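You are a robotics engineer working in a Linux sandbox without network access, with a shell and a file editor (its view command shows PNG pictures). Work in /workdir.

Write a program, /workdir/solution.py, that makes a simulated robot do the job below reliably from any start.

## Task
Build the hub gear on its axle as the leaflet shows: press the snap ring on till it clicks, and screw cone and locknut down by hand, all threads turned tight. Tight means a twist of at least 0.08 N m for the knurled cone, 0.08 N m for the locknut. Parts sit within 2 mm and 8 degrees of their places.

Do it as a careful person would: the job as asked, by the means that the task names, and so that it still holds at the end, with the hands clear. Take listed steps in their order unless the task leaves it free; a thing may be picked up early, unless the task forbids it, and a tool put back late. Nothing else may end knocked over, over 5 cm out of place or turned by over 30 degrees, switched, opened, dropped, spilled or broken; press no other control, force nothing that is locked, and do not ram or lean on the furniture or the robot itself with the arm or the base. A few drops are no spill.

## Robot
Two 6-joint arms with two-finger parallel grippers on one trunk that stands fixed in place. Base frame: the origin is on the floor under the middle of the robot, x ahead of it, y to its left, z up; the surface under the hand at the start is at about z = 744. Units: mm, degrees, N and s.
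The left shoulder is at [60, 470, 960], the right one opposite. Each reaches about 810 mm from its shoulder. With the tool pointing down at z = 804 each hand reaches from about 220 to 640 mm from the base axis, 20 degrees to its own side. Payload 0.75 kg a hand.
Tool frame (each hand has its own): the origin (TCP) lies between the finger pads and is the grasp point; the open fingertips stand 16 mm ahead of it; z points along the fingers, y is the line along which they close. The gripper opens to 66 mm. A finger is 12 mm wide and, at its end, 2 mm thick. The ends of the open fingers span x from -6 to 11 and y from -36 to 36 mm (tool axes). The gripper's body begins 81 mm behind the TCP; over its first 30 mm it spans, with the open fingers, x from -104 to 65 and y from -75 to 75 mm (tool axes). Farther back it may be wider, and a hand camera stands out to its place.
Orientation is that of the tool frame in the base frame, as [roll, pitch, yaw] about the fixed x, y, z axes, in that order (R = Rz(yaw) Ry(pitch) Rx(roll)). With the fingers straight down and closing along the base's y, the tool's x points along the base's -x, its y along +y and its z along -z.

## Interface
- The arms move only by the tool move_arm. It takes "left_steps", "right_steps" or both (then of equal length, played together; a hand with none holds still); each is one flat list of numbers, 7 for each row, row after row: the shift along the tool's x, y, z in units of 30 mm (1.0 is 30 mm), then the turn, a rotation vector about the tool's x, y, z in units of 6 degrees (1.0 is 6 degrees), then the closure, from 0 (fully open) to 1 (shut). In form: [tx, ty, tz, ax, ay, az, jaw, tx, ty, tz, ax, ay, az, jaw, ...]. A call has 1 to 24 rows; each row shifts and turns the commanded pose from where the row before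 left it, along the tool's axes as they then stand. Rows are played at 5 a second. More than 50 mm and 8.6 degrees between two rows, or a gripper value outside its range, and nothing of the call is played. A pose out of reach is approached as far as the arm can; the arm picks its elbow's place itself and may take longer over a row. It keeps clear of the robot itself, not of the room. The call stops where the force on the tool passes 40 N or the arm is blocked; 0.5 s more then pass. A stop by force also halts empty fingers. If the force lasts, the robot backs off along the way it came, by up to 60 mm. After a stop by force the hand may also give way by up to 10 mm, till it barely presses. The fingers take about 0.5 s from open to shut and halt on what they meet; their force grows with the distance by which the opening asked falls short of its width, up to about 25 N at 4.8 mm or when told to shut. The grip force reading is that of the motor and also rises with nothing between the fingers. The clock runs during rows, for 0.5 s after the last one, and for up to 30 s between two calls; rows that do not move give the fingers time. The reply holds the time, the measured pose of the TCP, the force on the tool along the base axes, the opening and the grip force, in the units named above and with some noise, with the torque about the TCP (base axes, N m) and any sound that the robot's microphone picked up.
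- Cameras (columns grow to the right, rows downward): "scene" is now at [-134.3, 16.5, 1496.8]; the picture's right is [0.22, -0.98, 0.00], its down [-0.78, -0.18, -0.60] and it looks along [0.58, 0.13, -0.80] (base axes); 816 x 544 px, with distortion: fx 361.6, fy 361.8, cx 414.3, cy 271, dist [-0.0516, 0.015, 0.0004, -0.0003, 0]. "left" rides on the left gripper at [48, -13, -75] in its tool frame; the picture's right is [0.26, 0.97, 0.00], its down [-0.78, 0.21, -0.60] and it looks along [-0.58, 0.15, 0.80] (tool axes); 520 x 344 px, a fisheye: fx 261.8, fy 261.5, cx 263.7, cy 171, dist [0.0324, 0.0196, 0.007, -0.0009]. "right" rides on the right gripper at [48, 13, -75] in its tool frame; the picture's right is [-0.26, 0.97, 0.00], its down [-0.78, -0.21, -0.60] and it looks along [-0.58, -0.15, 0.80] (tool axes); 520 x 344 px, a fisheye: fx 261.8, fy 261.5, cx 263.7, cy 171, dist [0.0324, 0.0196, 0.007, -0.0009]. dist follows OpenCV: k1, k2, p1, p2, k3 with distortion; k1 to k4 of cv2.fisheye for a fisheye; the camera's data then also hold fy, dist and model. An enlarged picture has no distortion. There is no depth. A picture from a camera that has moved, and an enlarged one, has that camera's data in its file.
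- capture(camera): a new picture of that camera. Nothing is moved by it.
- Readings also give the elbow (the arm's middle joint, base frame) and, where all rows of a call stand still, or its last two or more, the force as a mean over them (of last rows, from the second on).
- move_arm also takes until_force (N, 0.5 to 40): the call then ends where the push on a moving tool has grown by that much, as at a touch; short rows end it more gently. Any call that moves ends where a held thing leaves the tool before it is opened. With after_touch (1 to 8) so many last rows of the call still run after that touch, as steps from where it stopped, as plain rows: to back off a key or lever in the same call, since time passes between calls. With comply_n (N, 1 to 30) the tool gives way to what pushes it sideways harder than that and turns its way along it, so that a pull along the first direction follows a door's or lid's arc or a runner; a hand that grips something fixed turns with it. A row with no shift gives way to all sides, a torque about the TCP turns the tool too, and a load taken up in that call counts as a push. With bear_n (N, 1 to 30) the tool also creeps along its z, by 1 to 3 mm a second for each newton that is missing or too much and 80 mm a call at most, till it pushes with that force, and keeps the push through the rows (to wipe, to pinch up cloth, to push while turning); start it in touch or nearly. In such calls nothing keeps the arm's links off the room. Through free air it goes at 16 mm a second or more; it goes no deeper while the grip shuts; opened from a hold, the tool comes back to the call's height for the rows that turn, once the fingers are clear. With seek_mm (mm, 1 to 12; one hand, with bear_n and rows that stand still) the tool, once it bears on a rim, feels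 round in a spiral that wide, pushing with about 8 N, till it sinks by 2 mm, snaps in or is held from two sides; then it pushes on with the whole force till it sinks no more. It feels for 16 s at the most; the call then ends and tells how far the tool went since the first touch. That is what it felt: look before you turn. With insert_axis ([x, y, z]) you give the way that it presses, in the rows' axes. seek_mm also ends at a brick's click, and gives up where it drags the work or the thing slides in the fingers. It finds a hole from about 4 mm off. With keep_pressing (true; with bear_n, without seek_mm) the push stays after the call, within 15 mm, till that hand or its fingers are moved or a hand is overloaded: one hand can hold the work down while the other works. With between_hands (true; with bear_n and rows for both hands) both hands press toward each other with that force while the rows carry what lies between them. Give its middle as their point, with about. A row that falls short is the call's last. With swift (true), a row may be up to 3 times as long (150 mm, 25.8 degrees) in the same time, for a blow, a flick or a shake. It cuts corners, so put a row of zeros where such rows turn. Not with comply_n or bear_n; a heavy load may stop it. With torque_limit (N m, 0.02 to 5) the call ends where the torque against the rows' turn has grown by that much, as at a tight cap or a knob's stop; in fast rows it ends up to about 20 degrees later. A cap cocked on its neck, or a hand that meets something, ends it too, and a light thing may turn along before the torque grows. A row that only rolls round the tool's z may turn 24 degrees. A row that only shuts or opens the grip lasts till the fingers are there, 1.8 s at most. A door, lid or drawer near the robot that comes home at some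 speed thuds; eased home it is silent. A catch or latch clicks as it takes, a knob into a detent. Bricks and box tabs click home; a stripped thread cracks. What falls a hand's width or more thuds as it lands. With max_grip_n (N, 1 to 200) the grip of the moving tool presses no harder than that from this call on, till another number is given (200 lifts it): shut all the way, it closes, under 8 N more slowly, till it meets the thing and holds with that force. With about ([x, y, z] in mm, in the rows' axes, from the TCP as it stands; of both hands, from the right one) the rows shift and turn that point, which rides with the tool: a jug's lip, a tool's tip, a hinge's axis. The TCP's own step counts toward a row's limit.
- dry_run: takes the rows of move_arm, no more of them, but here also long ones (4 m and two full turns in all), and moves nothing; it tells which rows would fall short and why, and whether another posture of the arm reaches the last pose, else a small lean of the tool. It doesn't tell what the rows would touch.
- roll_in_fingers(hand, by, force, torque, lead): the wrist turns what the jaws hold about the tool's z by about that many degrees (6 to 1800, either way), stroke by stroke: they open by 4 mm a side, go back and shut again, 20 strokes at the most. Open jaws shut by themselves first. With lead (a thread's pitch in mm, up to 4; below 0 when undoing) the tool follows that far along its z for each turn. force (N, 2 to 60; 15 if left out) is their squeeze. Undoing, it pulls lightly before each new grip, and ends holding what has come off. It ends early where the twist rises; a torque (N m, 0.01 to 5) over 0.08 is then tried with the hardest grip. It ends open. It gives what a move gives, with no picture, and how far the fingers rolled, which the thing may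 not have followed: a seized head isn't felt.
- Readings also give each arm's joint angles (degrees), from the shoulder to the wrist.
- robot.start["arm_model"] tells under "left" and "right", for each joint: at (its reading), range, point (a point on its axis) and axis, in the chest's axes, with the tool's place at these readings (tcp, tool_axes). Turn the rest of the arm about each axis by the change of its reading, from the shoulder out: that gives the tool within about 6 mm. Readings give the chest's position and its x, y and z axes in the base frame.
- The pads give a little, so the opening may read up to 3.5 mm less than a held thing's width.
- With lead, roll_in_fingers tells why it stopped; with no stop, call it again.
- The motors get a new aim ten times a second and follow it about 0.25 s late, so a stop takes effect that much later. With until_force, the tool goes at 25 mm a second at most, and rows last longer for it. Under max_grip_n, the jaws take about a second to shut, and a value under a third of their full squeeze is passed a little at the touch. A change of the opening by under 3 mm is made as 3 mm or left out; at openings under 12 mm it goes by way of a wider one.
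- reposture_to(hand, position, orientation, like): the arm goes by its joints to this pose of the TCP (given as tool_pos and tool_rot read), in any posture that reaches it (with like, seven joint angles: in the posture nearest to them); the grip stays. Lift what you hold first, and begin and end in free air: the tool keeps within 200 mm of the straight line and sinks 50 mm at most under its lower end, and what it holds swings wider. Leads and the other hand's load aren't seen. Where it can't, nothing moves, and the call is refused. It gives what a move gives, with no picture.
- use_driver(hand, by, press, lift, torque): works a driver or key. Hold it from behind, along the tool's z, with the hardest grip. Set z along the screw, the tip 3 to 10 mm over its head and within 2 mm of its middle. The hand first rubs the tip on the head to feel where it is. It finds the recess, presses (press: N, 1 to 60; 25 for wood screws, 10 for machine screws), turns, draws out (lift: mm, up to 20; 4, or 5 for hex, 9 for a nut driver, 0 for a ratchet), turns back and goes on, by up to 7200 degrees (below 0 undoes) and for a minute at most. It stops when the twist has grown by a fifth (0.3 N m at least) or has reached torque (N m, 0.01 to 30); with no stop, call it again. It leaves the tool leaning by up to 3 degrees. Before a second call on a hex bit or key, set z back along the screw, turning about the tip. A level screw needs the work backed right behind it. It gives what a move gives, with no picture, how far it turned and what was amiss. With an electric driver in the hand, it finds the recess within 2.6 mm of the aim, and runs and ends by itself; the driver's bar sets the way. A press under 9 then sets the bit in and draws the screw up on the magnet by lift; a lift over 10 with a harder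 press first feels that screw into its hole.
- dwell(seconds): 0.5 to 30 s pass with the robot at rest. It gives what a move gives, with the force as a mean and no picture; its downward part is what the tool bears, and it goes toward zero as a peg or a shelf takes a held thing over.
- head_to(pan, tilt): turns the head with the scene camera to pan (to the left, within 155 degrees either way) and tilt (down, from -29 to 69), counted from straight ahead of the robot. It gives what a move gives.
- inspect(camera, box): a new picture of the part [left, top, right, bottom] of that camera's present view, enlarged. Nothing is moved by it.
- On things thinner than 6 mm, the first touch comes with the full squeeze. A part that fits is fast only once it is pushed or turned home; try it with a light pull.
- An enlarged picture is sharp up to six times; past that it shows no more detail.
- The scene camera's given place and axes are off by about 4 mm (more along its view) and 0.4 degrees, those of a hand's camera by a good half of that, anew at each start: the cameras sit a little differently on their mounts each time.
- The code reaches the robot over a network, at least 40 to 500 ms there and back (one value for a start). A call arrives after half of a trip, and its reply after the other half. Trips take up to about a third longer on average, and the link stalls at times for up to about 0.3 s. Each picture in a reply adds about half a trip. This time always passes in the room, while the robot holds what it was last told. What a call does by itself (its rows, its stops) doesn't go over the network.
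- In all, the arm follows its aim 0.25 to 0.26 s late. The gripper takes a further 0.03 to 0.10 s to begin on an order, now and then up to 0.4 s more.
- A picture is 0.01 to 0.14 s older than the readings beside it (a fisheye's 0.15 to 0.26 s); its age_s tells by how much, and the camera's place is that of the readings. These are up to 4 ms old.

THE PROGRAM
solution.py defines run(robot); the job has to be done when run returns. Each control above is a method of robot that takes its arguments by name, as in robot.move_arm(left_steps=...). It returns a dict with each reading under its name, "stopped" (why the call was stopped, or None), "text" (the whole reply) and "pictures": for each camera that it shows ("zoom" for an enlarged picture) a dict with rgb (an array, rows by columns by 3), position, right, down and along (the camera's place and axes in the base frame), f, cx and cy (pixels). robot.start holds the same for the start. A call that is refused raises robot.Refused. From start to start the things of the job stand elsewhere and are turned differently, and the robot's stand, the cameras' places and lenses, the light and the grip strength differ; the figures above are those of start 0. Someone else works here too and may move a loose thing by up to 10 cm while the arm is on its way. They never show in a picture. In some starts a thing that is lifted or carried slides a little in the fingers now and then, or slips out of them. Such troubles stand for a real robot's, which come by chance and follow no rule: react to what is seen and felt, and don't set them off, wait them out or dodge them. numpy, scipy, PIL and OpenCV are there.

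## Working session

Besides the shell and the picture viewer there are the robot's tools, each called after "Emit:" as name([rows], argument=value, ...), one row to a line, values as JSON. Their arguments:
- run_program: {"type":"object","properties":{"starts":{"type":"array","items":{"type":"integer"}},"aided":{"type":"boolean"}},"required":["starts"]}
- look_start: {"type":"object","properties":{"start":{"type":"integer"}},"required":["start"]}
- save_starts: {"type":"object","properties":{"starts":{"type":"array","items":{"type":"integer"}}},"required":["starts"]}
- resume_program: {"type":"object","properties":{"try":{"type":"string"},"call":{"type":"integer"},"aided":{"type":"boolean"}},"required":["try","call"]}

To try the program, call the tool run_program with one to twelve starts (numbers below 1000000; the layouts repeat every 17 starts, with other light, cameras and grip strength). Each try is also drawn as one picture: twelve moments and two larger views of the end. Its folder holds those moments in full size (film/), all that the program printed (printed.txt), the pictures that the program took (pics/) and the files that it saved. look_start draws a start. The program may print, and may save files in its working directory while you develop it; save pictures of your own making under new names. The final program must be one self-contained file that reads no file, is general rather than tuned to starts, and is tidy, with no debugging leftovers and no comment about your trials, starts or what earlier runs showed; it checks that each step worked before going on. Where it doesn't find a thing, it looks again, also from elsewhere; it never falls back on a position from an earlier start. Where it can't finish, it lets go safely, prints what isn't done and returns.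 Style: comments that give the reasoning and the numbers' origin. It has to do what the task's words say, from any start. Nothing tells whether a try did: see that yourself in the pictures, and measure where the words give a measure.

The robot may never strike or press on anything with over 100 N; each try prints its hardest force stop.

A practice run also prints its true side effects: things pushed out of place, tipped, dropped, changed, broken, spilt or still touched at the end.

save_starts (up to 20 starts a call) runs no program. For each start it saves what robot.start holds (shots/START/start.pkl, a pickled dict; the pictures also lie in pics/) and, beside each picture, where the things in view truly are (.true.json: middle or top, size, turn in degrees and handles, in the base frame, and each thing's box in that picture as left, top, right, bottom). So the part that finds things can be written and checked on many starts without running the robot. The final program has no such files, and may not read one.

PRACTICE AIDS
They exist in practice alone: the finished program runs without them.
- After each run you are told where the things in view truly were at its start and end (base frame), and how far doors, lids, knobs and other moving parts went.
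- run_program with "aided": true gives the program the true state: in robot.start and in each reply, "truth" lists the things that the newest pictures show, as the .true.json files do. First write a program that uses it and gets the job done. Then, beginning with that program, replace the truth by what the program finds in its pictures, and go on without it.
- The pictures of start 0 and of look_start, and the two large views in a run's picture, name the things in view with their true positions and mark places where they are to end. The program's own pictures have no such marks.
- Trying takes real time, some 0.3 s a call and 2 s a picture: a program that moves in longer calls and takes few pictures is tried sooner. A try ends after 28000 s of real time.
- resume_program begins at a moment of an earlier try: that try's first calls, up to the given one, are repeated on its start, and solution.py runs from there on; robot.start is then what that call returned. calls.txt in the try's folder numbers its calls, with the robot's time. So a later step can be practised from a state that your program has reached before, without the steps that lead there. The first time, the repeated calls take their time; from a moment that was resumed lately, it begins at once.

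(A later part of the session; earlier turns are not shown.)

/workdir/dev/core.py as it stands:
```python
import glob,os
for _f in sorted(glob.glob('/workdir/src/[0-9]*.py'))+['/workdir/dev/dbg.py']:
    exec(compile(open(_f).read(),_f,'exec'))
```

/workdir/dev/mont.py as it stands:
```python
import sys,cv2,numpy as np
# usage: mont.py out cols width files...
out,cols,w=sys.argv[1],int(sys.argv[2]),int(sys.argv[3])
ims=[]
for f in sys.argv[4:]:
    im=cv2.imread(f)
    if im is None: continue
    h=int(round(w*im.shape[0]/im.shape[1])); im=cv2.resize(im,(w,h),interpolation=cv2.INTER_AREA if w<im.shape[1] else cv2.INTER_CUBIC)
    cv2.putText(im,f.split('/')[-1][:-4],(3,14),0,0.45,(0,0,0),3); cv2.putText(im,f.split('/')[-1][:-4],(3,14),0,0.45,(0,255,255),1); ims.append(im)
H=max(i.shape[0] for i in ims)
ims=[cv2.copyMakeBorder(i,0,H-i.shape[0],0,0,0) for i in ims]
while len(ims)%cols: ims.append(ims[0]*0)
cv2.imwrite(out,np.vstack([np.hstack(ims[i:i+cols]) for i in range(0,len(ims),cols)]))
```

```bash
cd /workdir && cat src/55_finding.py src/60_bench.py src/70_survey.py
```

```text
# ---------------------------------------------------------------------------------------------
# Finding things. Colour says where a thing might be; its edges decide whether it is there.
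# ---------------------------------------------------------------------------------------------

# Log ratios red/green and green/blue, and log brightness, all relative to the mat, so that the
# light and the camera's cast drop out: mean and spread, measured on the kit.
TONES = {"mat": ((0, 0, -0.15), (0.06, 0.09, 0.35)), "steel": ((-0.2, -0.26, 0.3), (0.07, 0.09, 0.35)),
         "black": ((-0.19, -0.29, -1.1), (0.13, 0.17, 0.4)), "blue": ((-0.6, -0.65, -0.4), (0.2, 0.2, 0.5)),
         "brass": ((0, 0.6, 0), (0.12, 0.3, 0.45)), "bronze": ((0.35, 0.55, -0.25), (0.14, 0.3, 0.4))}


def level_grid(frame, xs, ys, z, step):
    x, y = np.meshgrid(np.arange(*xs, step), np.arange(*ys, step), indexing="ij")
    return apply(frame, np.stack([x, y, 0 * x + z], -1))


def tone_maps(view, axle):
    """For each tone, how likely each pixel of a wide view is to have it."""
    pixels = view.project(level_grid(axle, *MAT, 0, 4).reshape(-1, 3))
    pixels = pixels[view.inside(pixels)]
    if len(pixels) < 50:
        return None
    rgb = cv2.GaussianBlur(view.rgb, (0, 0), 1.0) + 6
    colours = view.sample(pixels, rgb)
    brown = colours[(colours[:, 0] > 1.1 * colours[:, 1]) & (colours[:, 1] > 1.15 * colours[:, 2])]
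    if len(brown) < 50:
        return None
    d = np.log(rgb / np.median(brown, 0))
    features = np.dstack([d[..., 0] - d[..., 1], d[..., 1] - d[..., 2], d.mean(2)])
    likes = {name: np.exp(-0.5 * (((features - mean) / scatter) ** 2).sum(2)).astype(np.float32)
             for name, (mean, scatter) in TONES.items()}
    total = sum(likes.values()) + 0.01
    return {name: like / total for name, like in likes.items()}


def find_axle(view):
    """The axle stand is the teal plate that has the bare axle on it and brown mat around it."""
    r, g, b = np.moveaxis(np.log(cv2.GaussianBlur(view.rgb, (0, 0), 1.5) + 6), 2, 0)
    _, _, stats, middles = cv2.connectedComponentsWithStats(((g - r > 0.2) & (b - r > 0.35)).astype(np.uint8))
    best = (0.45, None)
    for area, middle in zip(stats[1:, cv2.CC_STAT_AREA], middles[1:]):
        point = view.on_level(middle, TABLE)
        if not 600 < area / view.scale(point) ** 2 < 12000:
            continue
        around = view.project([point + polar(65, a) for a in range(0, 360, 10)])
        red, green, _ = np.median(view.sample(around, view.rgb), 0)
        if red > 1.08 * green:
            _, T = slide(view, AXLE, [pose(point, rot_z(a)) for a in range(-40, 41, 4)], 25, shrink=1)
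            T[:3, 3] = view.on_level(view.project(T[:3, 3]), TABLE)
            T = refine([(view, ())], AXLE, T, spread(10, 0.3, 4, 0.01), reaches=(3, 2, 2)).T
            score = agreement(view, AXLE, T)
            if score > best[0]:
                best = (score, pose(T[:3, 3], rot_z(yaw_of(T))))
    return best[1]


def resting_poses(kind, point, axle, doubt):
    """The ways in which a part can rest near a point: on the mat, on its peg, or leaning on a peg."""
    poses = [pose([point[0], point[1], axle[2, 3]])]
    for owner, x, y, radius, seat, _, _ in PEGS:
        peg = apply(axle, [x, y, 0])
        way = poses[0][:3, 3] - peg
        if owner is kind and norm(way) < doubt + 8:
            poses.append(shifted(poses[0], seat * UP))
        if radius - doubt < norm(way) < radius + kind.radius + doubt and kind not in (PIN, PAWL_KIND):
            lean = min(math.atan2(seat, norm(way) - radius + kind.radius) / DEG, 25)
            poses.append(turned(poses[0], lean * np.cross(UP, unit(way)), poses[0][:3, 3] + kind.radius * unit(way)))
    return poses


def can_rest(kind, T, axle):
    """A part that lies level is either centred on its peg or clear of all pegs."""
    on_peg, through_peg = False, False
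    for owner, x, y, radius, seat, _, _ in PEGS:
        way = T[:3, 3] - apply(axle, [x, y, 0])
        on_peg |= owner is kind and norm(way[:2]) < 4
        through_peg |= norm(way[:2]) < radius + 0.4 * kind.radius
    return lean_of(T) > 4 or (on_peg if T[2, 3] > axle[2, 3] + 2.5 else not through_peg)


def yawed(kind, poses, step=1.5):
    """Each of the poses in so many yaws that the part's rim moves by about `step` mm between them."""
    count = max(1, round(kind.period * DEG * kind.radius / step))
    return [T @ pose(rotation=rot_z(k * kind.period / count)) for T in poses for k in range(count)]


def ring_filter(inner, outer):
    """Responds with 1 to a ring of one tone whose hole and surroundings have other tones."""
    r = np.hypot(*np.mgrid[-1:1:(2 * int(outer + 6) + 1) * 1j, -1:1:(2 * int(outer + 6) + 1) * 1j]) * int(outer + 6)
    ring, rest = (r >= inner) & (r <= outer), ((r > outer + 2.5) & (r < outer + 6)) | (r < inner - 3)
    return (ring / ring.sum() - rest / rest.sum()).astype(np.float32)


def spot(view, axle, kinds, hiders=()):
    """Candidates for parts of these kinds in a wide view, as (merit, kind, pose)."""
    tones, found = tone_maps(view, axle), []
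    if tones is None:
        return found
    shrink = max(1, round(view.scale(view.on_level(view.size / 2, TABLE)) / 2.5))
    for kind in kinds:
        inner, outer, z = kind.face
        grid = level_grid(axle, *(np.add(span, (-50, 50)) for span in MAT), z + 3, 1.0)
        pixels = view.project(grid)
        top = view.sample(pixels, tones[kind.tone])[..., 0] * view.inside(pixels, 0)
        response = cv2.filter2D(top, -1, ring_filter(inner, outer), borderType=cv2.BORDER_CONSTANT)
        response *= view.inside(pixels, 0.8 * outer * view.scale(axle[:3, 3]))
        for _ in range(12 if kind is PIN else kind.count + 3):
            cell = np.unravel_index(response.argmax(), response.shape)
            colour = float(response[cell])
            if colour < 0.2:
                break
            cv2.circle(response, (int(cell[1]), int(cell[0])), int(outer + 4), 0, -1)
            T = locate(view, kind, view.on_level(pixels[cell], axle[2, 3] + z), axle, hiders, 5, shrink)
            found.append((agreement(view, kind.shape, T, hiders) + 0.4 * colour, kind, T))
    return found


def locate(view, kind, point, axle, hiders, doubt, shrink):
    """The best pose of a part that rests within `doubt` mm of a point."""
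    best = (-1.0, pose(point))
    for rest in resting_poses(kind, point, axle, doubt):
        _, T = slide(view, kind.shape, yawed(kind, [rest], 2.5), doubt, hiders, shrink=shrink)
        T[:3, 3] = view.on_level(view.project(T[:3, 3]), rest[2, 3])
        flat = lean_of(rest) < 1
        T = refine([(view, hiders)], kind.shape, T, spread(3, 1 if flat else 4, 8, 0.5 if flat else 1),
                   reaches=np.array([3, 2, 1.5]) * shrink).T
        score = agreement(view, kind.shape, T, hiders) - 0.2 * (not can_rest(kind, T, axle))
        if score > best[0]:
            best = (score, T)
    return best[1]


# ---------------------------------------------------------------------------------------------
# The bench as it is known, and the choice of grips that keep the hand clear of all that is on it.
# ---------------------------------------------------------------------------------------------

TILTS = np.arange(-28, 45, 6)
PLATFORM = (180, 838)  # the front edge (x) and top (z) of the plate that the arms stand on
AXLE_POSTS = [(0, 0, 44, 5), (0, 0, 22.6, 24), (0, 0, 13.1, 25.5), (0, 0, 9.4, 44), (0, 0, 9.1, SUN_TOP),
              (0, 0, AXLE_RADIUS, AXLE_TOP)]


def hand_points(width):
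    """Points on the outside of the hand at this opening (tool frame), from its outlines in pictures."""
    points = []
    levels = np.array([(-74, -23, 23, 8, 28), (-48, -27, 33, 6.6, 28), (-30, -19, 23, 4.4, 24), (0, -9, 12.5, 1.2, 10),
                       (16.2, -2.3, 7.7, -0.4, 1.4)])
    for z in (16.2, 14, 11, 8, 4, 0, -5, -10, -16, -23, -30, -39, -48, -60, -72):
        x0, x1, inner, outer = (np.interp(z, levels[:, 0], levels[:, k]) for k in range(1, 5))
        for y in (inner, outer):
            points += [(x, side * (width / 2 + y), z) for x in np.linspace(x0, x1, int((x1 - x0) / 6) + 3) for side in (-1, 1)]
    for xs, ys, z in (((-22, 22), (-77, 77), -75), ((40, 65), (-24, 24), -65), ((65, 65), (-24, 24), -90),
                      ((-110, -45), (-25, 25), -90), ((-110, -110), (-25, 25), -130)):
        points += [(x, y, z) for x in np.arange(xs[0], xs[1] + 1, 11) for y in np.arange(ys[0], ys[1] + 1, 9.6)]
    return np.array(points)


def opening_for(width, gap=5.0):
    """Below 12 mm the jaws would go by way of a wider opening anyway."""
    return float(np.clip(width + 2 * gap, 14, OPENING))


def grip_pose(kind, grip, tilt):
    """The tool's pose in the part's frame. A tilted finger is put on with its lower corner."""
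    bearing, _, point = grip
    R = hand_rotation(bearing, tilt)
    return pose([*point, kind.tip] - R @ (PADS + [np.clip(tilt / 10, -2.5, 2.5), 0, 0]), R)


class Part:
    def __init__(self, kind):
        self.kind, self.T, self.seat = kind, None, None  # no pose while it is held or lost

    @property
    def built(self):
        return self.seat is not None


class Bench:
    def __init__(self, axle):
        self.axle = axle
        self.parts = [Part(kind) for kind in KINDS for _ in range(kind.count)]

    def known(self, but=None):
        return [p for p in self.parts if p.T is not None and p is not but]

    def move(self, part, T):
        """Give a part a new pose, and take along what is built onto it."""
        for other in self.known():
            if other.built and other.seat.host is part:
                self.move(other, T @ inverse(part.T) @ other.T)
        part.T = T

    def hiders(self, view, point, radius, but=None):
        """The things that may stand between a camera and what lies within a radius of a point."""
        eye = view.camera[:3, 3]

        def near(middle, size):
            t = np.clip((middle - eye) @ (point - eye) / norm(point - eye) ** 2, 0, 1)
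            return norm(eye + t * (point - eye) - middle) < size + radius

        things = [(p.kind.shape, p.T, 0.3) for p in self.known(but) if near(p.T[:3, 3], p.kind.radius + p.kind.height)]
        return things + [(AXLE, self.axle, 0.3)] * bool(near(apply(self.axle, [0, 0, 50]), 75))

    def posts(self, but=None):
        rows = [(*apply(self.axle, [x, y, 0])[:2], r, self.axle[2, 3] + top) for x, y, r, top in AXLE_POSTS]
        for _, x, y, radius, seat, stub, top in PEGS:
            at = apply(self.axle, [x, y, 0])
            rows += [(*at[:2], radius, at[2] + seat), (*at[:2], stub, at[2] + top)]
        for p in self.known(but):
            slope = math.sin(lean_of(p.T) * DEG)
            for x, y, r, top in p.kind.posts:
                at = apply(p.T, [x, y, top / 2])
                rows.append((*at[:2], r + top / 2 * slope + 1.5 * (not p.built), at[2] + top / 2 + r * slope))
        return np.array(rows)

    def clearance(self, points, but=None):
        """For each set of points, its least distance from anything. Grazing a top does less harm than
        running into a side, and heights are known well, so a mm above a top counts as three."""
        points = np.asarray(points, np.float32)
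        local = (points - self.axle[:3, 3]) @ self.axle[:3, :3]
        x, y, z = np.moveaxis(local, -1, 0)
        least = 2 * z + 1
        least = np.minimum(least, (165 + 0.55 * z - x) / 1.15)  # the leaflets lean back by 30 degrees
        least = np.minimum(least, np.maximum(y - MAT[1][0] + 30, z - 25))  # the other kit, to the right
        least = np.minimum(least, np.maximum(points[..., 0] - PLATFORM[0], points[..., 2] - PLATFORM[1]))
        low, high = points.reshape(-1, 3).min(0) - 10, points.reshape(-1, 3).max(0) + 10
        for px, py, r, top in self.posts(but):
            if low[0] - r < px < high[0] + r and low[1] - r < py < high[1] + r and top > low[2]:
                near = points[..., 2] < top + 5
                p = points[near]
                least[near] = np.minimum(least[near], np.maximum(np.hypot(p[:, 0] - px, p[:, 1] - py) - r, 2 * (p[:, 2] - top) + 1))
        return least.min(-1)

    def grip_costs(self, arms, part, T, rise=40.0, lifts=(0,), gap=5.0, care=1.0):
        """How bad each (arm, grip, tilt) is for a part that stands at T, and by how much the part
        has to stay above T for it. The hand has to be able to rise straight up from there."""
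        kind = part.kind
        tools = T @ np.array([[grip_pose(kind, grip, tilt) for tilt in TILTS] for grip in kind.grips])
        risen = tools + pose([0, 0, rise]) - np.eye(4)
        rooms = np.array([np.minimum(arm.room(tools), arm.room(risen)) for arm in arms])
        cost, lift = np.full(tools.shape[:2], np.inf), np.zeros(tools.shape[:2])
        widths = np.array([grip[1] for grip in kind.grips])[:, None]
        for width in np.unique(widths):
            use = (rooms.max(0) > 0) & (widths == width)
            if not use.any():
                continue
            hand = np.vstack([hand_points(width), hand_points(opening_for(width, gap))[:140]])
            cloud = hand @ np.swapaxes(tools[use][:, :3, :3], 1, 2) + tools[use][:, None, :3, 3]
            for height in lifts:
                clear = self.clearance(cloud + height * UP, part)
                new = np.where(clear > 1, 5 / np.clip(clear, 1, 10) + 0.25 * height, np.inf)
                lift[use] = np.where(new < cost[use], height, lift[use])
                cost[use] = np.minimum(new, cost[use])
        # The axle should not stand between the camera and the part.
        sight, to_axle = (tools @ pose([48, 0, -75]))[..., :2, 3] - T[:2, 3], self.axle[:2, 3] - T[:2, 3]
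        along = np.clip((sight @ to_axle) / (sight ** 2).sum(-1), 0, 0.6)[..., None]
        hidden = (np.linalg.norm(along * sight - to_axle, axis=-1) < 11) & (norm(to_axle) > 11)
        # A stretched arm lands less precisely: to 0.3 mm at an elbow angle of 70, to 1 mm at 35.
        stretch = np.array([np.nan_to_num(75 - joints(arm.side, tools)[..., 2]).clip(0) / 30 for arm in arms])
        cost = cost + 8 / (np.clip(rooms, 0, 30) + 3) + ((TILTS - 2) / 30) ** 2 + care * (stretch ** 2 + hidden) / 2
        return np.where(rooms > 0, cost, np.inf), lift

    def free_spots(self, part):
        """Places on the mat where a part can be laid, each with the room around it."""
        spots = level_grid(self.axle, *(np.add(span, (1, -1) * np.array(part.kind.radius + 12)) for span in MAT), 0, 12)
        spots, posts = spots.reshape(-1, 3), self.posts(part)
        gaps = (np.linalg.norm(spots[:, None, :2] - posts[:, :2], axis=2) - posts[:, 2]).min(1) - part.kind.radius
        return [(spot, gap) for spot, gap in zip(spots, gaps) if gap > 8]


# ---------------------------------------------------------------------------------------------
# Moving about and keeping track of the parts.
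# ---------------------------------------------------------------------------------------------

CRUISE = TABLE + AXLE_TOP + 22  # nothing that the hand has or holds travels lower than this


class Cell:
    """The robot at the bench: it travels, looks, and knows where the parts are."""

    def __init__(self, robot):
        self.robot = robot
        self.arms = [Arm(robot, side) for side in SHOULDERS]
        self.bench = self.scene = self.scene_fix = None

    def start(self):
        for arm in self.arms:
            arm.jump(arm.rest_pose)
        calibration = Calibration(self.arms, self.seek_axle())
        for arm in self.arms:
            self.bench = Bench(calibration.axle)
            seen = 0
            for k, T in enumerate(calibration.viewpoints(arm)):
                self.travel(arm, T, rest=4)
                if sum(a is arm for a, _ in calibration.fingers) < 1 + (k > 2):
                    calibration.see_fingers(arm)
                seen += calibration.see_stand(arm)
                calibration.solve()
                if seen == 7:
                    break
            if seen < 4:
                raise Trouble(f"the {arm.side} hand's camera does not make out the axle stand")
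            print(arm.side, arm.errors, calibration.axle[:3, 3], np.abs(calibration.left).max())  #dbg
            self.park(arm)
        self.bench = Bench(calibration.axle)
        self.survey()

    def face(self, point):
        way = point - self.robot.start["pictures"]["scene"]["position"]
        reply = self.robot.head_to(pan=heading(way), tilt=min(69, heading([norm(way[:2]), -way[2]])))
        self.scene = reply["pictures"].get("scene") or self.robot.capture(camera="scene")["pictures"]["scene"]
        self.scene_fix = np.eye(4)

    def scene_view(self, points):
        box = box_around(self.scene, self.scene_fix @ camera_pose(self.scene), points, 2)
        picture = self.robot.inspect(camera="scene", box=box)["pictures"]["zoom"]
        return View(picture, self.scene_fix @ camera_pose(picture))

    def seek_axle(self):
        """Look over all of the bench that the arms can reach, the middle first."""
        for y in (0, 300, -300):
            self.face(np.array([450, y, TABLE]))
            axle = find_axle(self.scene_view([[450 + a, y + b, TABLE] for a, b in rectangle(260, 310)]))
            if axle is not None:
                self.face(axle[:3, 3])
                return axle
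        raise Trouble("the axle stand was not found")

    def raised(self, arm, T, height=CRUISE):
        """The pose over T with all of the hand above a height. Where that is too far off, the hand
        leans outward."""
        points = arm.outline(OPENING)
        out = unit((T[:3, 3] - SHOULDERS[arm.side]) * [1, 1, 0])
        least = min(28, np.nan_to_num(joints(arm.side, T)[2], nan=28) - 0.1)
        for lean in range(0, 60, 2):
            high = turned(T, lean * np.cross(out, UP), apply(T, PADS))
            high = shifted(high, max(0, height - apply(high, points)[:, 2].min()) * UP)
            if joints(arm.side, high)[2] > least:
                return high
        raise Trouble("a pose is out of reach")

    def ascent(self, arm, T):
        """Joint readings from a pose up to cruising height."""
        lowest = apply(T, arm.outline(OPENING))[:, 2].min()
        heights = np.linspace(lowest, CRUISE, max(int((CRUISE - lowest) / 20), 0) + 2)
        return [arm.readings_for(self.raised(arm, T, height)) for height in heights]

    def travel(self, arm, goal, opening=None, rest=2):
        """Up to cruising height, across by the joints, and straight down."""
        path, down = self.ascent(arm, arm.wanted)[1:], self.ascent(arm, goal)[::-1]
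        start, end = path[-1], down[0]
        length = norm(arm.true_pose(start)[:3, 3] - arm.true_pose(end)[:3, 3])
        count = int(max((np.abs(end - start) / [4, 4, 4, 8, 8, 8]).max(), length / 35)) + 1
        across = [arm.readings_for(self.raised(arm, arm.true_pose(start + (end - start) * k / count)))
                  for k in range(count + 1)]
        # The arm cuts corners, so it pauses at both.
        arm.go(path + across + down, opening, rest)

    def park(self, arm):
        if norm(arm.tool[:3, 3] - arm.rest_pose[:3, 3]) > 30:
            self.travel(arm, arm.rest_pose, rest=0)

    def take(self, arm):
        """Clear the space for this arm."""
        for other in self.arms:
            if other is not arm:
                self.park(other)

    def note(self, found):
        """Give the best of the candidates to the parts whose places are not known."""
        for merit, kind, T in sorted(found, key=lambda f: -f[0]):
            lost = [p for p in self.bench.parts if p.kind is kind and p.T is None]
            middle = apply(T, [0, 0, kind.height / 2])
            taken = any(norm((apply(p.T, [0, 0, p.kind.height / 2]) - middle)[:2]) < 0.8 * (p.kind.radius + kind.radius)
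                        for p in self.bench.known())
            on_stand = np.abs(apply(inverse(self.bench.axle), middle)[:2]).max() < 32
            if lost and merit > (0.93 if kind is PIN else 0.78) and not taken and not on_stand:
                lost[0].T = T
                print(f'   found {kind.name} {merit:.2f}', apply(inverse(self.bench.axle), T[:3, 3]), round(yaw_of(T)), round(lean_of(T)))  #dbg

    def missing(self):
        return [kind for kind in KINDS if any(p.kind is kind and p.T is None for p in self.bench.parts)]

    def survey(self):
        """Find all loose parts anew: from the head, and with the hands where it sees not all."""
        bench = self.bench
        for arm in self.arms:
            self.park(arm)
        for part in bench.parts:
            part.T = part.T if part.built else None
        standing = [(AXLE, bench.axle, 1)] + [(p.kind.shape, p.T, 1) for p in bench.known()]
        view = self.scene_view(apply(bench.axle, [[x, y, z] for x, y in rectangle(50, 50) for z in (0, 110)]))
        _, T = slide(view, AXLE, [bench.axle], 25, standing[1:], shrink=1)
        T = refine([(view, standing[1:])], AXLE, T, spread(8, 0.3, 0.6, 5), bench.axle, reaches=(3, 2, 2)).T
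        self.scene_fix = bench.axle @ inverse(T) @ self.scene_fix
        found = []
        for x, y in rectangle(85, 105):
            view = self.scene_view(apply(bench.axle, [[x - 20 + a, y + b, 5] for a, b in rectangle(122, 142)]))
            found += spot(view, bench.axle, self.missing(), standing)
        self.note(found)
        for x, y in [(x, y) for x in (-150, -20, 100) for y in (0, 130, -130)]:
            if not self.missing():
                break
            point = apply(bench.axle, [x, y, 0])
            arm = min(self.arms, key=lambda a: norm(point - SHOULDERS[a.side]))
            self.take(arm)
            bearing = heading(point - SHOULDERS[arm.side])
            poses = (viewpoint(arm, hand_rotation(bearing, tilt), point, 250) for tilt in range(-20, 45, 5))
            self.travel(arm, next(T for T in poses if arm.room(T) > 2), OPENING)
            view = arm.look([point + polar(105, a) for a in range(0, 360, 45)], 1)
            self.note(spot(view, bench.axle, self.missing(), standing + [arm.fingers(2)]))
            show('search', view, [(p.kind.shape, p.T) for p in bench.known()])  #dbg
        print('   missing', [k.name for k in self.missing()])  #dbg
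```

```bash
cd /workdir && cat src/75_planning.py dev/dbg.py dev/build.py dev/sumry.py dev/off.py
```

```text
# ---------------------------------------------------------------------------------------------
# Choosing which hand takes which part, and how.
# ---------------------------------------------------------------------------------------------

RELAY = 3.0  # the cost of laying a part down on its way, to take it anew


class Seat:
    """Where a part belongs: its pose in the frame of its host (None: the axle), the height over
    that at which it meets something to slide onto, and from how high it may be let go."""

    def __init__(self, host, local, mouth=0.0, drop=0.0):
        self.host, self.local, self.mouth, self.drop = host, local, mouth, drop
        self.costs = self.lifts = None


class Plan:
    def __init__(self, cost, arm, part, grip, tilt, seat=None, turn=0.0, lift=0.0):
        self.cost, self.arm, self.part, self.grip, self.tilt = cost, arm, part, grip, tilt
        self.seat, self.turn, self.lift = seat, turn, lift

    @property
    def hold(self):
        return grip_pose(self.part.kind, self.grip, self.tilt)

    @property
    def tool(self):
        return self.part.T @ self.hold


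class Planner(Cell):
    def seat_pose(self, seat):
        return (self.bench.axle if seat.host is None else seat.host.T) @ seat.local

    def rate_seat(self, part, seat):
        lifts = np.linspace(0, seat.drop, math.ceil(seat.drop / 1.5) + 1)
        seat.costs, seat.lifts = self.bench.grip_costs(self.arms, part, self.seat_pose(seat), seat.mouth + RUN_UP,
                                                       lifts, 3, 2.5 if seat.mouth else 1)
        if part.kind is PAWL_KIND and seat.mouth:
            seat.costs[:, ::2] = np.inf
        return seat.costs.min()

    def match(self, part, costs, seat):
        """The best way to take a part, whose grips have these costs, straight to a seat."""
        kind, best = part.kind, Plan(np.inf, None, part, None, None)
        for turn in range(0, 360, kind.turn):
            shift = round(turn / 360 * len(kind.grips))
            total = costs + np.roll(seat.costs, -shift, 1)
            a, g, t = np.unravel_index(total.argmin(), total.shape)
            if total[a, g, t] < best.cost:
                best = Plan(total[a, g, t], self.arms[a], part, kind.grips[g], TILTS[t], seat, turn,
                            seat.lifts[(g + shift) % len(kind.grips), t])
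        return best

    def stopovers(self, part, arms):
        """A few roomy places on the mat that these arms reach well, as seats."""
        def badness(spot):
            return 40 / min(spot[1], 30) + sum(max(norm((spot[0] - SHOULDERS[a.side])[:2]) - 470, 0) / 40 for a in arms)

        chosen = []
        for point, _ in sorted(self.bench.free_spots(part), key=badness):
            if len(chosen) < 3 and all(norm(point - other) > 30 for other in chosen):
                chosen.append(point)
        seats = [Seat(None, inverse(self.bench.axle) @ pose(point, rot_z(yaw)), drop=0.0)
                 for point in chosen for yaw in range(0, part.kind.turn, 30 if part.kind is PAWL_KIND else 60)]
        return [seat for seat in seats if self.rate_seat(part, seat) < np.inf]

    def choose(self, parts, seats):
        """The next move: the easiest one of the best pairing of parts and seats. Where no one grip
        suits both ends, the move goes to a stopover on the mat."""
        picks = {part: self.bench.grip_costs(self.arms, part, part.T)[0] for part in parts}
        plans = {(part, seat): self.match(part, picks[part], seat) for part in parts for seat in seats}

        def cost(pair):
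            return min(plans[pair].cost, picks[pair[0]].min() + pair[1].costs.min() + RELAY, 100)

        pairings = [list(zip(order, others)) for order in permutations(parts) for others in permutations(seats)]
        part, seat = min(min(pairings, key=lambda pairs: sum(map(cost, pairs))), key=cost)
        best, least = plans[part, seat], plans[part, seat].cost
        print('  choose', part.kind.name, f'direct {least:.1f} pick {picks[part].min():.1f} seat {seat.costs.min():.1f}')  #dbg
        if cost((part, seat)) < least:
            ends = [self.arms[costs.min((1, 2)).argmin()] for costs in (picks[part], seat.costs)]
            for stop in self.stopovers(part, ends):
                first = self.match(part, picks[part], stop)
                total = first.cost + self.match(part, stop.costs, seat).cost
                if total < least:
                    best, least = first, total
        if least == np.inf:
            raise Trouble(f"no hand can take the {part.kind.name} to its place")
        return best


import pickle, os, time
np.set_printoptions(suppress=True,linewidth=200,precision=2)
LOG=[]
def overlay(view,items,scale=1,gain=1.0):
    im=np.clip(view.rgb[:,:,::-1]*gain,0,255).astype(np.uint8).copy()
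    if scale!=1: im=cv2.resize(im,None,fx=scale,fy=scale,interpolation=cv2.INTER_CUBIC)
    cols=[(0,255,0),(255,0,255),(0,255,255),(0,0,255),(255,255,0)]
    for i,it in enumerate(items):
        shape,T=it[:2]; others=it[2] if len(it)>2 else ()
        p,t,_=view.visible(shape,T,others)
        for u,v in view.project(p):
            if abs(u)<5000 and abs(v)<5000: cv2.circle(im,(int(round(((u+.5)*scale-.5)*16)),int(round(((v+.5)*scale-.5)*16))),12,cols[i%5],-1,cv2.LINE_AA,4)
    return im
def grid(ims,cols,w=None):
    if w: ims=[cv2.resize(i,(w,int(w*i.shape[0]/i.shape[1])),interpolation=cv2.INTER_AREA if w<i.shape[1] else cv2.INTER_CUBIC) for i in ims]
    H=max(i.shape[0] for i in ims); W=max(i.shape[1] for i in ims)
    ims=[cv2.copyMakeBorder(i,0,H-i.shape[0],0,W-i.shape[1],0) for i in ims]
    while len(ims)%cols: ims.append(ims[0]*0)
    return np.vstack([np.hstack(ims[i:i+cols]) for i in range(0,len(ims),cols)])
def label(im,s,y=14):
    cv2.putText(im,s,(3,y),0,0.45,(0,0,0),3); cv2.putText(im,s,(3,y),0,0.45,(0,255,255),1); return im
_N=[0]
def show(name,view,items=(),text=''):
    if view is None or not os.path.exists('pics') and 'runs' not in os.getcwd(): return
    os.makedirs('dbg',exist_ok=True); _N[0]+=1
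    cv2.imwrite('dbg/%03d_%s.jpg'%(_N[0],name.replace(' ','-')),label(overlay(view,items,gain=1.15),text,30),[1,88])
    return _N[0]

class Counted:
    """wraps the robot: counts calls so that checkpoints know their call number"""
    def __init__(s,r,n=0): s._r=r; s.n=n; s.start=r.start; s.Refused=r.Refused
    def __getattr__(s,name):
        f=getattr(s._r,name)
        def g(**k):
            s.n+=1; return f(**k)
        return g
class _P(pickle.Pickler):
    def persistent_id(s,o):
        if isinstance(o,Counted): return ('robot',)
        if isinstance(o,Kind): return ('kind',o.name)
        if isinstance(o,type) and o.__name__ in globals() and globals()[o.__name__] is o and o.__module__==Kind.__module__: return ('class',o.__name__)
        if isinstance(o,tuple) and len(o)==3 and isinstance(o[2],tuple):
            for k in KINDS:
                for i,g in enumerate(k.grips):
                    if g is o: return ('grip',k.name,i)
def checkpoint(robot,obj,name):
    os.makedirs('ck',exist_ok=True)
    with open(f'ck/{name}.pkl','wb') as f: _P(f).dump((robot.n,robot.start['pictures'],obj))
    print(f'== checkpoint {name} call {robot.n}')
def restore(robot,path):
    class U(pickle.Unpickler):
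        def persistent_load(s,p):
            if p[0]=='robot': return robot
            if p[0]=='class': return globals()[p[1]]
            k=[k for k in KINDS if k.name==p[1]][0]
            return k if p[0]=='kind' else k.grips[p[2]]
    n,pics,obj=U(open(path,'rb')).load(); robot.n=n; robot.start=dict(robot.start,pictures=pics); return obj
import glob,sys
final='final' in sys.argv
out=''
for f in sorted(glob.glob('/workdir/src/[0-9]*.py')):
    for l in open(f):
        if final and l.rstrip().endswith('#dbg'): continue
        out+=l
extra=[a for a in sys.argv[1:] if a.endswith('.py')]
if not final: out+='\n\n'+open('/workdir/dev/dbg.py').read()
for e in extra: out+='\n\n'+open(e).read()
open('/workdir/solution.py','w').write(out.rstrip()+'\n')
compile(out,'solution.py','exec'); print(len(out.splitlines()),'lines')
import sys,glob,re
# compact per-part summary of runs
for d in sorted(glob.glob(f'/workdir/runs/{sys.argv[1]}_start*')):
    L=open(d+'/printed.txt').read().split('\n'); out=[]; cur=None
    for l in L:
        if m:=re.match(r'  pick (.*) (left|right) cost (\S+) b (\d+) tilt (\S+)',l): cur=[m[1].split()[-1] if 'ring' not in m[1] and 'gear' not in m[1] else m[1].replace(' ',''),m[2][0],0,'']; out.append(cur)
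        elif 'attempt' in l and cur: cur[2]+=1
        elif (m:=re.match(r'    check .* score (\S+) \[\s*\S+\s+\S+\s+(\S+)',l)) and cur: cur[3]=f'({m[1][1:]},{float(m[2]):.1f})'
        elif re.match(r'Trouble|NOT SEATED|  turn|\w*Error|<run_path>|Not done|Done',l): out.append('<'+l.replace('Trouble: ','').replace('. Looking at the bench again.','').replace('; the commanded pose is now the measured one','').strip()[:110]+'>')
    print(d.split('/')[-1],' '.join(o if isinstance(o,str) else f'{o[0]}:{o[1]}{o[2]}'+(o[3] if len(sys.argv)>2 else '') for o in out))
exec(open('/workdir/dev/core.py').read())
class _R: start={}; Refused=Exception
def load_ck(p): return restore(Counted(_R()),p)
```

```bash
cd /workdir && python3 dev/sumry.py 029 v; sed -n 1,140p runs/029_start0/printed.txt | cut -c1-220
```

```text
029_start0 cage:l1(.84,-0.2) carrier:l1(.83,-1.5) pin:l2(.79,0.6) pin:r12 <the planet pin does not go into its place> <<run_path>.the planet pin does not go into its place> <<run_path>.the right arm was stopped: stopped in row 24 (right hand): the held thing left the tool>
029_start1 cage:r1(.81,-0.4) carrier:l1(.92,-0.9) pin:r2(.79,0.8) pin:l3(.85,0.4) <turn planet carrier right by -118 tilt 8 cost 1.1> pin:r1(.70,0.7) planetgear:l2(.10,2.9) <NOT SEATED planet gear None> planetgear:r1(.78,1.7) <the planet gear is not where it was> <the planet gear is not where it was> <no planet gear is to be seen> <no planet gear is to be seen> <no planet gear is to be seen> <the planet gear is not where it was> <no planet gear is to be seen> <no planet gear is to be seen> <no planet gear is to be seen> <no planet gear is to be seen> <<run_path>.the planet gear could not be fitted>
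029_start2 cage:r2(.81,-0.9) carrier:r6(.90,-0.4) pin:r2(.20,0.1) <NOT SEATED planet pin None> pin:r3(.19,1.2) <NOT SEATED planet pin None> <turn planet carrier right by -116 tilt 8 cost 1.1> pin:r3(.73,1.1) <the planet gear is not where it was> planetgear:r11(.10,-0.2) <NOT SEATED planet gear None> <no planet gear is to be seen> <no planet gear is to be seen> <no planet gear is to be seen> <no planet gear is to be seen> <no planet gear is to be seen> <no planet gear is to be seen> <no planet gear is to be seen> <no planet gear is to be seen> <no planet gear is to be seen> <no planet gear is to be seen> <<run_path>.the planet gear could not be fitted>
029_start3 cage:r1(.80,-0.9) carrier:r1(.92,-0.7) pin:r1(.79,0.7) pin:r13 <the planet pin does not go into its place> <turn planet carrier right by 125 tilt 14 cost 1.3> pin:r1(.76,1.1) pin:r13 <the planet pin does not go into its place> pin:r5(.13,0.0) <NOT SEATED planet pin None> planetgear:r1(.80,1.7) planetgear:r1(.07,5.0) <NOT SEATED planet gear None> <no planet gear is to be seen> <no planet gear is to be seen> <no planet gear is to be seen> <no planet gear is to be seen> <no planet gear is to be seen> <no planet gear is to be seen> <no planet gear is to be seen> <no planet gear is to be seen> <no planet gear is to be seen> <no planet gear is to be seen> <<run_path>.the planet gear could not be fitted>
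029_start7 cage:r3(.32,-1.3) <NOT SEATED ball cage None> carrier:l1(.91,-0.8) pin:r13 <the planet pin does not go into its place> pin:r13 <the planet pin does not go into its place> pin:r10(.79,0.6) pin:l1(.87,0.6) <turn planet carrier right by -120 tilt 20 cost 2.1> pin:l1 pin:r13 <the planet pin does not go into its place> pin:r13 <the planet pin does not go into its place> pin:r13 <the planet pin does not go into its place> pin:r13 <the planet pin does not go into its place> pin:r11(.16,7.7) <NOT SEATED planet pin None> planetgear:r2(.83,0.6) planetgear:l3(.16,1.5) <NOT SEATED planet gear None> planetgear:r13 <the planet gear does not go into its place> planetgear:r13 <the planet gear does not go into its place> planetgear:r13 <the planet gear does not go into its place> planetgear:r1(.07,-0.8) <NOT SEATED planet gear None> gearring:l2(.82,-0.5) pawl:r3(.77,0.8) pawl:r13 <the pawl does not go into its place> pawl:r2(.35,1.8) <NOT SEATED pawl None> clutch:r4(.69,0.1) ballring:l2(.71,0.1) <no grip on the ball cage is settled on> cage:l8(.11,0.4) <NOT SEATED ball cage None> driver:r1(.77,0.6) dustring:r1(.87,-0.4) <no hand can take the three-lug sprocket to its place> <no hand can take the three-lug sprocket to its place> <no hand can take the three-lug sprocket to its place> <no hand can take the three-lug sprocket to its place> <no hand can take the three-lug sprocket to its place> <no hand can take the three-lug sprocket to its place> <no hand can take the three-lug sprocket to its place> <no hand can take the three-lug sprocket to its place> <<run_path>.the three-lug sprocket could not be fitted>
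left [ 0.27 -0.3  -0.07 -0.76 -0.68 -2.6  -0.08  0.15 -0.08 -0.03  1.4   0.21  0.19  0.07 -0.08] [384.82  69.39 745.72] 3.272977101671147
right [-0.18  0.05  0.27 -0.62  0.4   0.08 -0.11 -0.17 -0.09 -1.91 -0.49  4.65  0.22  0.07  0.1 ] [384.48  69.52 746.17] 3.1895717690816383
   found knurled cone 1.29 [-93.92 -40.19   2.36] -1 10
   found planet carrier 1.24 [-22.28 117.56   3.7 ] 30 1
   found locknut 1.22 [-97.18 -84.63   3.99] 30 0
   found snap ring 1.22 [ -96.24 -159.58    9.64] 0 0
   found three-lug sprocket 1.20 [105.44 -69.73   9.76] -90 1
   found dust ring 1.19 [  59.4  -164.37    7.82] 0 1
   found gear ring 1.16 [ 69.14 159.61  -0.28] 82 0
   found pawl 1.13 [-55.2  -34.34  -0.04] 142 0
   found ball ring 1.11 [94.17  9.42 -0.24] 0 0
   found planet pin 1.11 [-21.38  62.47  -0.  ] 0 0
   found sprocket driver 1.11 [-12.88 -91.65  -0.13] 34 0
   found pawl 1.09 [ -51.19 -146.96   -0.02] -73 0
   found planet pin 1.05 [ -22.68 -147.9    -0.01] 0 0
   found bronze clutch 1.03 [-96.5   25.87   1.97] 74 12
   found ball cage 1.01 [-145.41  108.45    1.77] -4 2
   found planet pin 1.00 [-105.44 -117.83   -0.01] 0 0
   found ball cage 0.99 [-129.57  167.72   -0.03] 17 0
   found planet gear 0.94 [-143.54   -2.29   -0.  ] 2 0
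   found planet gear 0.94 [-159.97   31.91    4.  ] -4 0
   found planet gear 0.94 [-146.14 -121.1    -0.01] -1 0
   missing []
== checkpoint 00 call 47
  choose ball cage direct 2.7 pick 1.5 seat 1.2
    loose ball cage score 0.90 lean 0 [ 1.74  0.58 -3.28] [240.31 177.87 744.66]
    loose ball cage score 0.86 lean 1 [0.62 0.63 0.48] [240.93 178.5  745.13]
  pick ball cage left cost 4.2 b 6 tilt -4 turn 252 lift 0.0
    redo [-0.8 -0.4 -0.1] [ 0.1 -0.  -0.3] [1.  0.8 0.1]
    approach [ 0.3  0.5 -0.2] [ 0.3 -0.1 -0.1] [-0.5  0.1  0.3] [ 0.7  0.3 -0.6] elbow 120 [0.22 0.14 1.  ]
    shut: short -0.6 width 29.8 of 30.7 [-0.22 -0.16 -0.94 -0.06 -0.09 -0.35]
    held ball cage score 0.86 w 29.8 [ 0.07  0.22  0.33  0.   -0.54  0.66]
    held ball cage score 0.80 w 29.8 [-0.01 -0.01  0.03  0.11  0.28  0.01]
    stand share 0.72 n 268 [-0.58  0.21 -0.22 -0.1   0.   -0.01]
    approach [ 0.7 -1.2  1.4] [-0.  -0.8  0.4] [-0.3 -0.1  0.3] [0.2 0.3 0. ] elbow 78 [0.05 0.07 1.  ]
    sink 23:0.0 19:-0.8 14:-0.2 10:0.3 5:-0.2 1:-0.4 -2:1.6 [ 1.07 -0.55]
    attempt 0: above -0.4 lift 0.0 mouth 24
    check ball cage score 0.84 [ 0.31 -0.34 -0.18 -0.41 -0.68 -0.02] [0.84 0.83 0.31 0.27 0.14 0.03]
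== checkpoint 01 call 83
  choose planet carrier direct 1.5 pick 0.7 seat 0.8
    loose planet carrier score 0.90 lean 1 [ 1.14  1.06 -0.35] [362.79 188.04 749.53]
  pick planet carrier left cost 1.5 b 48 tilt 2 turn 0 lift 0.0
    approach [ 0.2 -0.9  0.4] [ 0.2 -0.1  0.9] [ 0.8  0.3 -0.4] [-0.2 -0.2  0.2] elbow 105 [ 0.11 -0.14  1.  ]
    shut: short 0.2 width 57.4 of 58 [ 0.06  0.1  -0.15 -0.09 -0.03 -0.02]
    held planet carrier score 0.95 w 57.4 [-0.19  0.25  0.27  0.22 -0.09  0.28]
    held planet carrier score 0.97 w 57.4 [ 0.03 -0.02 -0.03  0.07 -0.43  0.07]
    stand share 0.90 n 217 [-0.1  -0.34  0.91  0.02  0.05  0.06]
    approach [-0.1  0.6 -0.1] [-0.3  0.7 -0.3] [ 0.6 -0.1  0.5] [-0.1 -0.5  0. ] elbow 74 [0.04 0.07 1.  ]
    sink 18:0.0 14:-0.5 9:0.5 5:1.7 3:0.5 -1:0.6 [1.14 0.27]
    attempt 0: above -0.8 lift 0.0 mouth 19
    check planet carrier score 0.83 [ 0.18 -0.07 -1.51  0.5   0.61  0.07] [0.83 0.82 0.81 0.72 0.23 0.19]
== checkpoint 02 call 112
  choose planet pin direct 3.5 pick 0.8 seat 2.3
    loose planet pin score 0.70 lean 0 [-0.18 -0.54  0.11] [279.41 -49.34 746.27]
  pick planet pin left cost 3.5 b 294 tilt 14 turn 336 lift 3.0
    approach [0.3 0.3 1.1] [0.4 0.5 0.3] [ 0.3 -0.1  1.1] [-0.8 -0.2 -0.4] elbow 75 [0.17 0.14 1.  ]
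    shut: short -0.4 width 4.7 of 6 [-0.81  0.75 -1.12 -0.06 -0.03  0.13]
    held planet pin score 0.77 w 4.7 [-0.06  0.42  0.14 -0.82  0.03  0.19]
    held planet pin score 0.76 w 4.7 [ 0.01 -0.03  0.09  0.16  0.12 -0.08]
    built planet carrier share 0.92 [ 0.19 -0.61 -0.63  0.4   0.37  0.39]
    approach [ 0.1 -1.1  0. ] [ 0.  -0.1  0.7] [ 0.1  0.5 -0.1] [0.7 1.1 1.3] elbow 93 [0.   0.14 1.  ]
    sink 2:0.0 -2:3.6 [ 1.84 -0.65]
    attempt 0: above 3.6 lift 3.0 mouth 7
    held planet pin score 0.69 w 4.7 [ 0.82 -0.18 -0.42  0.56  2.6  -0.22]
    built planet carrier share 0.92 [ 0.11 -0.81 -0.47  0.38  0.31  0.39]
    approach [-0.2 -0.2  0.6] [0.4 0.7 0.2] [ 0.4 -0.1 -0.5] [0.2 1.  0.5] elbow 96 [0.   0.14 1.  ]
    sink 1:0.0 -2:-0.7 [0.54 0.49]
    attempt 1: above -0.7 lift 3.0 mouth 7
    check planet pin score 0.79 [-0.16  0.08  0.55 -0.51 -0.32  0.  ] [0.79 0.24 0.23 0.24 0.24 0.24]
== checkpoint 03 call 144
  choose planet pin direct 3.9 pick 0.8 seat 2.8
    loose planet pin score 0.80 lean 0 [-1.47 -1.97 -0.64] [361.01 -80.46 745.52]
  pick planet pin right cost 3.9 b 354 tilt 20 turn 270 lift 3.0
    approach [ 0.2 -0.1 -0.6] [-0.2  0.6 -0.4] [-0.9 -0.3  0.9] [0.3 0.1 0.3] elbow 92 [ 0.22 -0.14  1.  ]
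    shut: short 0.3 width 4.7 of 6 [ 0.11  0.23  0.14 -0.15  0.06 -0.15]
    held planet pin score 0.79 w 4.7 [ 0.5  -0.05  0.43  1.21 -0.11 -0.55]
    held planet pin score 0.72 w 4.7 [ 0.18  0.06 -0.02 -0.21  0.1   0.07]
    built planet carrier share 0.92 [ 0.75 -0.44 -1.02 -0.37  0.27  0.74]
    approach [-0.7  0.  -0.7] [-0.5  0.9  0.1] [0.2 0.8 0.7] [1.  0.6 1.4] elbow 61 [0.03 0.14 1.  ]
    sink 2:0.0 -2:4.3 [0.9  2.48]
    attempt 0: above 4.3 lift 3.0 mouth 7
    held planet pin score 0.61 w 4.7 [ 0.01  0.11 -0.12 -0.25 -0.06  0.12]
    built planet carrier share 0.92 [ 0.93  0.02 -0.71 -0.42  0.16  0.8 ]
    approach [0.5 1.  0.9] [-0.3  0.8 -0.3] [-0.5  0.2  0.1] [-0.2  0.1  1. ] elbow 62 [0.03 0.14 1.  ]
    sink 2:0.0 -2:4.0 [0.44 0.87]
    attempt 1: above 4.0 lift 3.0 mouth 7
    held planet pin score 0.65 w 4.7 [ 0.05  0.06 -0.14 -0.13 -0.07  0.06]
    built planet carrier share 0.90 [ 0.92 -0.07 -0.64 -0.43  0.19  0.9 ]
    approach [0.2 1.4 0.7] [0.2 0.3 1. ] [-0.3 -0.2  0.1] [0.  0.3 1.3] elbow 61 [0.03 0.14 1.  ]
    sink 2:0.0 -2:4.0 [0.58 1.71]
    attempt 2: above 4.0 lift 3.0 mouth 7
    held planet pin score 0.67 w 4.7 [-0.02  0.02  0.06 -0.12  0.04  0.  ]
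    built planet carrier share 0.91 [ 0.7  -0.05 -0.59 -0.38  0.25  0.87]
    approach [0.4 1.  0.6] [-0.3  0.3 -0. ] [-0.   0.5  0.5] [ 0.4 -0.1  1. ] elbow 61 [0.03 0.14 1.  ]
    sink 2:0.0 -2:3.8 [1.48 1.62]
    attempt 3: above 3.8 lift 3.0 mouth 7
    held planet pin score 0.68 w 4.7 [ 0.05  0.03 -0.08 -0.08  0.01 -0.02]
    built planet carrier share 0.91 [ 1.03  0.26 -0.92 -0.39  0.25  0.94]
    approach [ 0.   1.1 -0.4] [0.4 1.2 1.2] [-0.1  0.7 -0.2] [-0.2 -0.3  1.3] elbow 61 [0.03 0.14 1.  ]
    sink 2:0.0 -2:4.3 [1.26 0.94]
    attempt 4: above 4.3 lift 3.0 mouth 7
    held planet pin score 0.65 w 4.7 [-0.    0.02  0.01 -0.06  0.02  0.08]
    built planet carrier share 0.90 [ 1.22  0.08 -0.91 -0.4   0.24  0.99]
    approach [-1.   0.6 -1.9] [-0.6  1.3  1.2] [ 1.  -0.5  1.2] [0.6 0.2 1.4] elbow 61 [0.03 0.14 1.  ]
    sink 2:0.0 -2:4.4 [0.9  1.72]
    attempt 5: above 4.4 lift 3.0 mouth 7
    held planet pin score 0.64 w 4.7 [-0.02  0.01  0.09 -0.06  0.1   0.04]
    built planet carrier share 0.90 [ 1.05  0.03 -0.78 -0.35  0.25  1.09]
    approach [0.7 1.4 1.6] [-0.1 -0.6 -0.5] [ 0.   0.5 -0.4] [0.5 1.1 1.3] elbow 61 [0.03 0.14 1.  ]
    sink 2:0.0 -2:4.3 [0.58 2.25]
    attempt 6: above 4.3 lift 3.0 mouth 7
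    held planet pin score 0.69 w 4.7 [-0.05  0.06  0.18 -0.25  0.11  0.11]
    built planet carrier share 0.90 [ 1.03  0.33 -0.48 -0.4   0.2   1.18]
    redo [-2.4 -0.  -3.2] [-2.   0.9 -1.2] [-1.2  0.9 -0.9]
    approach [-0.1  0.9  2.2] [ 0.3 -0.2  0.4] [-0.2  0.6 -0.1] [0.6 0.4 0.7] elbow 62 [0.   0.14 1.  ]
    sink 2:0.0 -2:3.6 [0.84 1.9 ]
    attempt 7: above 3.6 lift 3.0 mouth 7
    held planet pin score 0.64 w 4.7 [-0.   -0.04  0.07  0.05  0.03 -0.02]
    built planet carrier share 0.88 [ 1.18  0.27 -0.61 -0.44  0.2   1.25]
    approach [0.5 1.  0.9] [1.  1.5 2. ] [-0.3 -1.  -0.2] [0.2 0.  0.9] elbow 62 [0.03 0.14 1.  ]
    sink 2:0.0 -2:3.5 [0.97 1.3 ]
    attempt 8: above 3.5 lift 3.0 mouth 7
    held planet pin score 0.69 w 4.7 [ 0.02  0.03 -0.11 -0.01 -0.01 -0.02]
    built planet carrier share 0.88 [ 1.02  0.12 -0.51 -0.38  0.19  1.27]
    approach [0.9 0.9 1.8] [-0.4  0.9  0.9] [-0.2  0.2 -0.2] [0.8 0.8 1. ] elbow 62 [0.03 0.14 1.  ]
    sink 2:0.0 -2:3.9 [0.49 2.26]
    attempt 9: above 3.9 lift 3.0 mouth 7
    held planet pin score 0.68 w 4.7 [ 0.    0.01  0.   -0.02  0.02  0.04]
    built planet carrier share 0.89 [ 0.97  0.33 -0.78 -0.4   0.22  1.29]
    approach [1.4 1.7 2.1] [ 0.1 -0.3  0.2] [-0.4  0.5  0.5] [0.2 0.  1.1] elbow 62 [0.   0.14 1.  ]
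    sink 2:0.0 -2:4.1 [0.99 1.63]
    attempt 10: above 4.1 lift 3.0 mouth 7
    held planet pin score 0.64 w 4.7 [ 0.03  0.   -0.07  0.02 -0.01 -0.02]
    built planet carrier share 0.88 [ 1.03  0.32 -0.83 -0.45  0.22  1.35]
    approach [0.5 1.7 1.4] [0.2 0.1 1.4] [-0.3 -0.2 -0.2] [0.2 0.3 1.5] elbow 62 [0.   0.14 1.  ]
    sink 2:0.0 -2:4.0 [0.6  1.91]
    attempt 11: above 4.0 lift 3.0 mouth 7
Trouble: the planet pin does not go into its place. Looking at the bench again.
STOPPED stopped in row 24 (right hand): the held thing left the tool; the commanded pose is now the measured one time_s: 338.0
left_tool_pos: [297.3, 434.3, 1010.9]
```

```bash
cd /workdir && ls runs/029_start0/dbg | tail -40 | tr '\n' ' '; python3 dev/mont.py m0.jpg 3 520 $(ls runs/029_start0/dbg/* | tail -6)
```

```text
023_stand.jpg 024_check-ball-cage.jpg 025_far-planet-carrier.jpg 026_held-planet-carrier.jpg 027_held-planet-carrier.jpg 028_stand.jpg 029_check-planet-carrier.jpg 030_far-planet-pin.jpg 031_held-planet-pin.jpg 032_held-planet-pin.jpg 033_built-planet-carrier.jpg 034_held-planet-pin.jpg 035_built-planet-carrier.jpg 036_check-planet-pin.jpg 037_far-planet-pin.jpg 038_held-planet-pin.jpg 039_held-planet-pin.jpg 040_built-planet-carrier.jpg 041_held-planet-pin.jpg 042_built-planet-carrier.jpg 043_held-planet-pin.jpg 044_built-planet-carrier.jpg 045_held-planet-pin.jpg 046_built-planet-carrier.jpg 047_held-planet-pin.jpg 048_built-planet-carrier.jpg 049_held-planet-pin.jpg 050_built-planet-carrier.jpg 051_held-planet-pin.jpg 052_built-planet-carrier.jpg 053_held-planet-pin.jpg 054_built-planet-carrier.jpg 055_held-planet-pin.jpg 056_built-planet-carrier.jpg 057_held-planet-pin.jpg 058_built-planet-carrier.jpg 059_held-planet-pin.jpg 060_built-planet-carrier.jpg 061_held-planet-pin.jpg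 062_built-planet-carrier.jpg 
```

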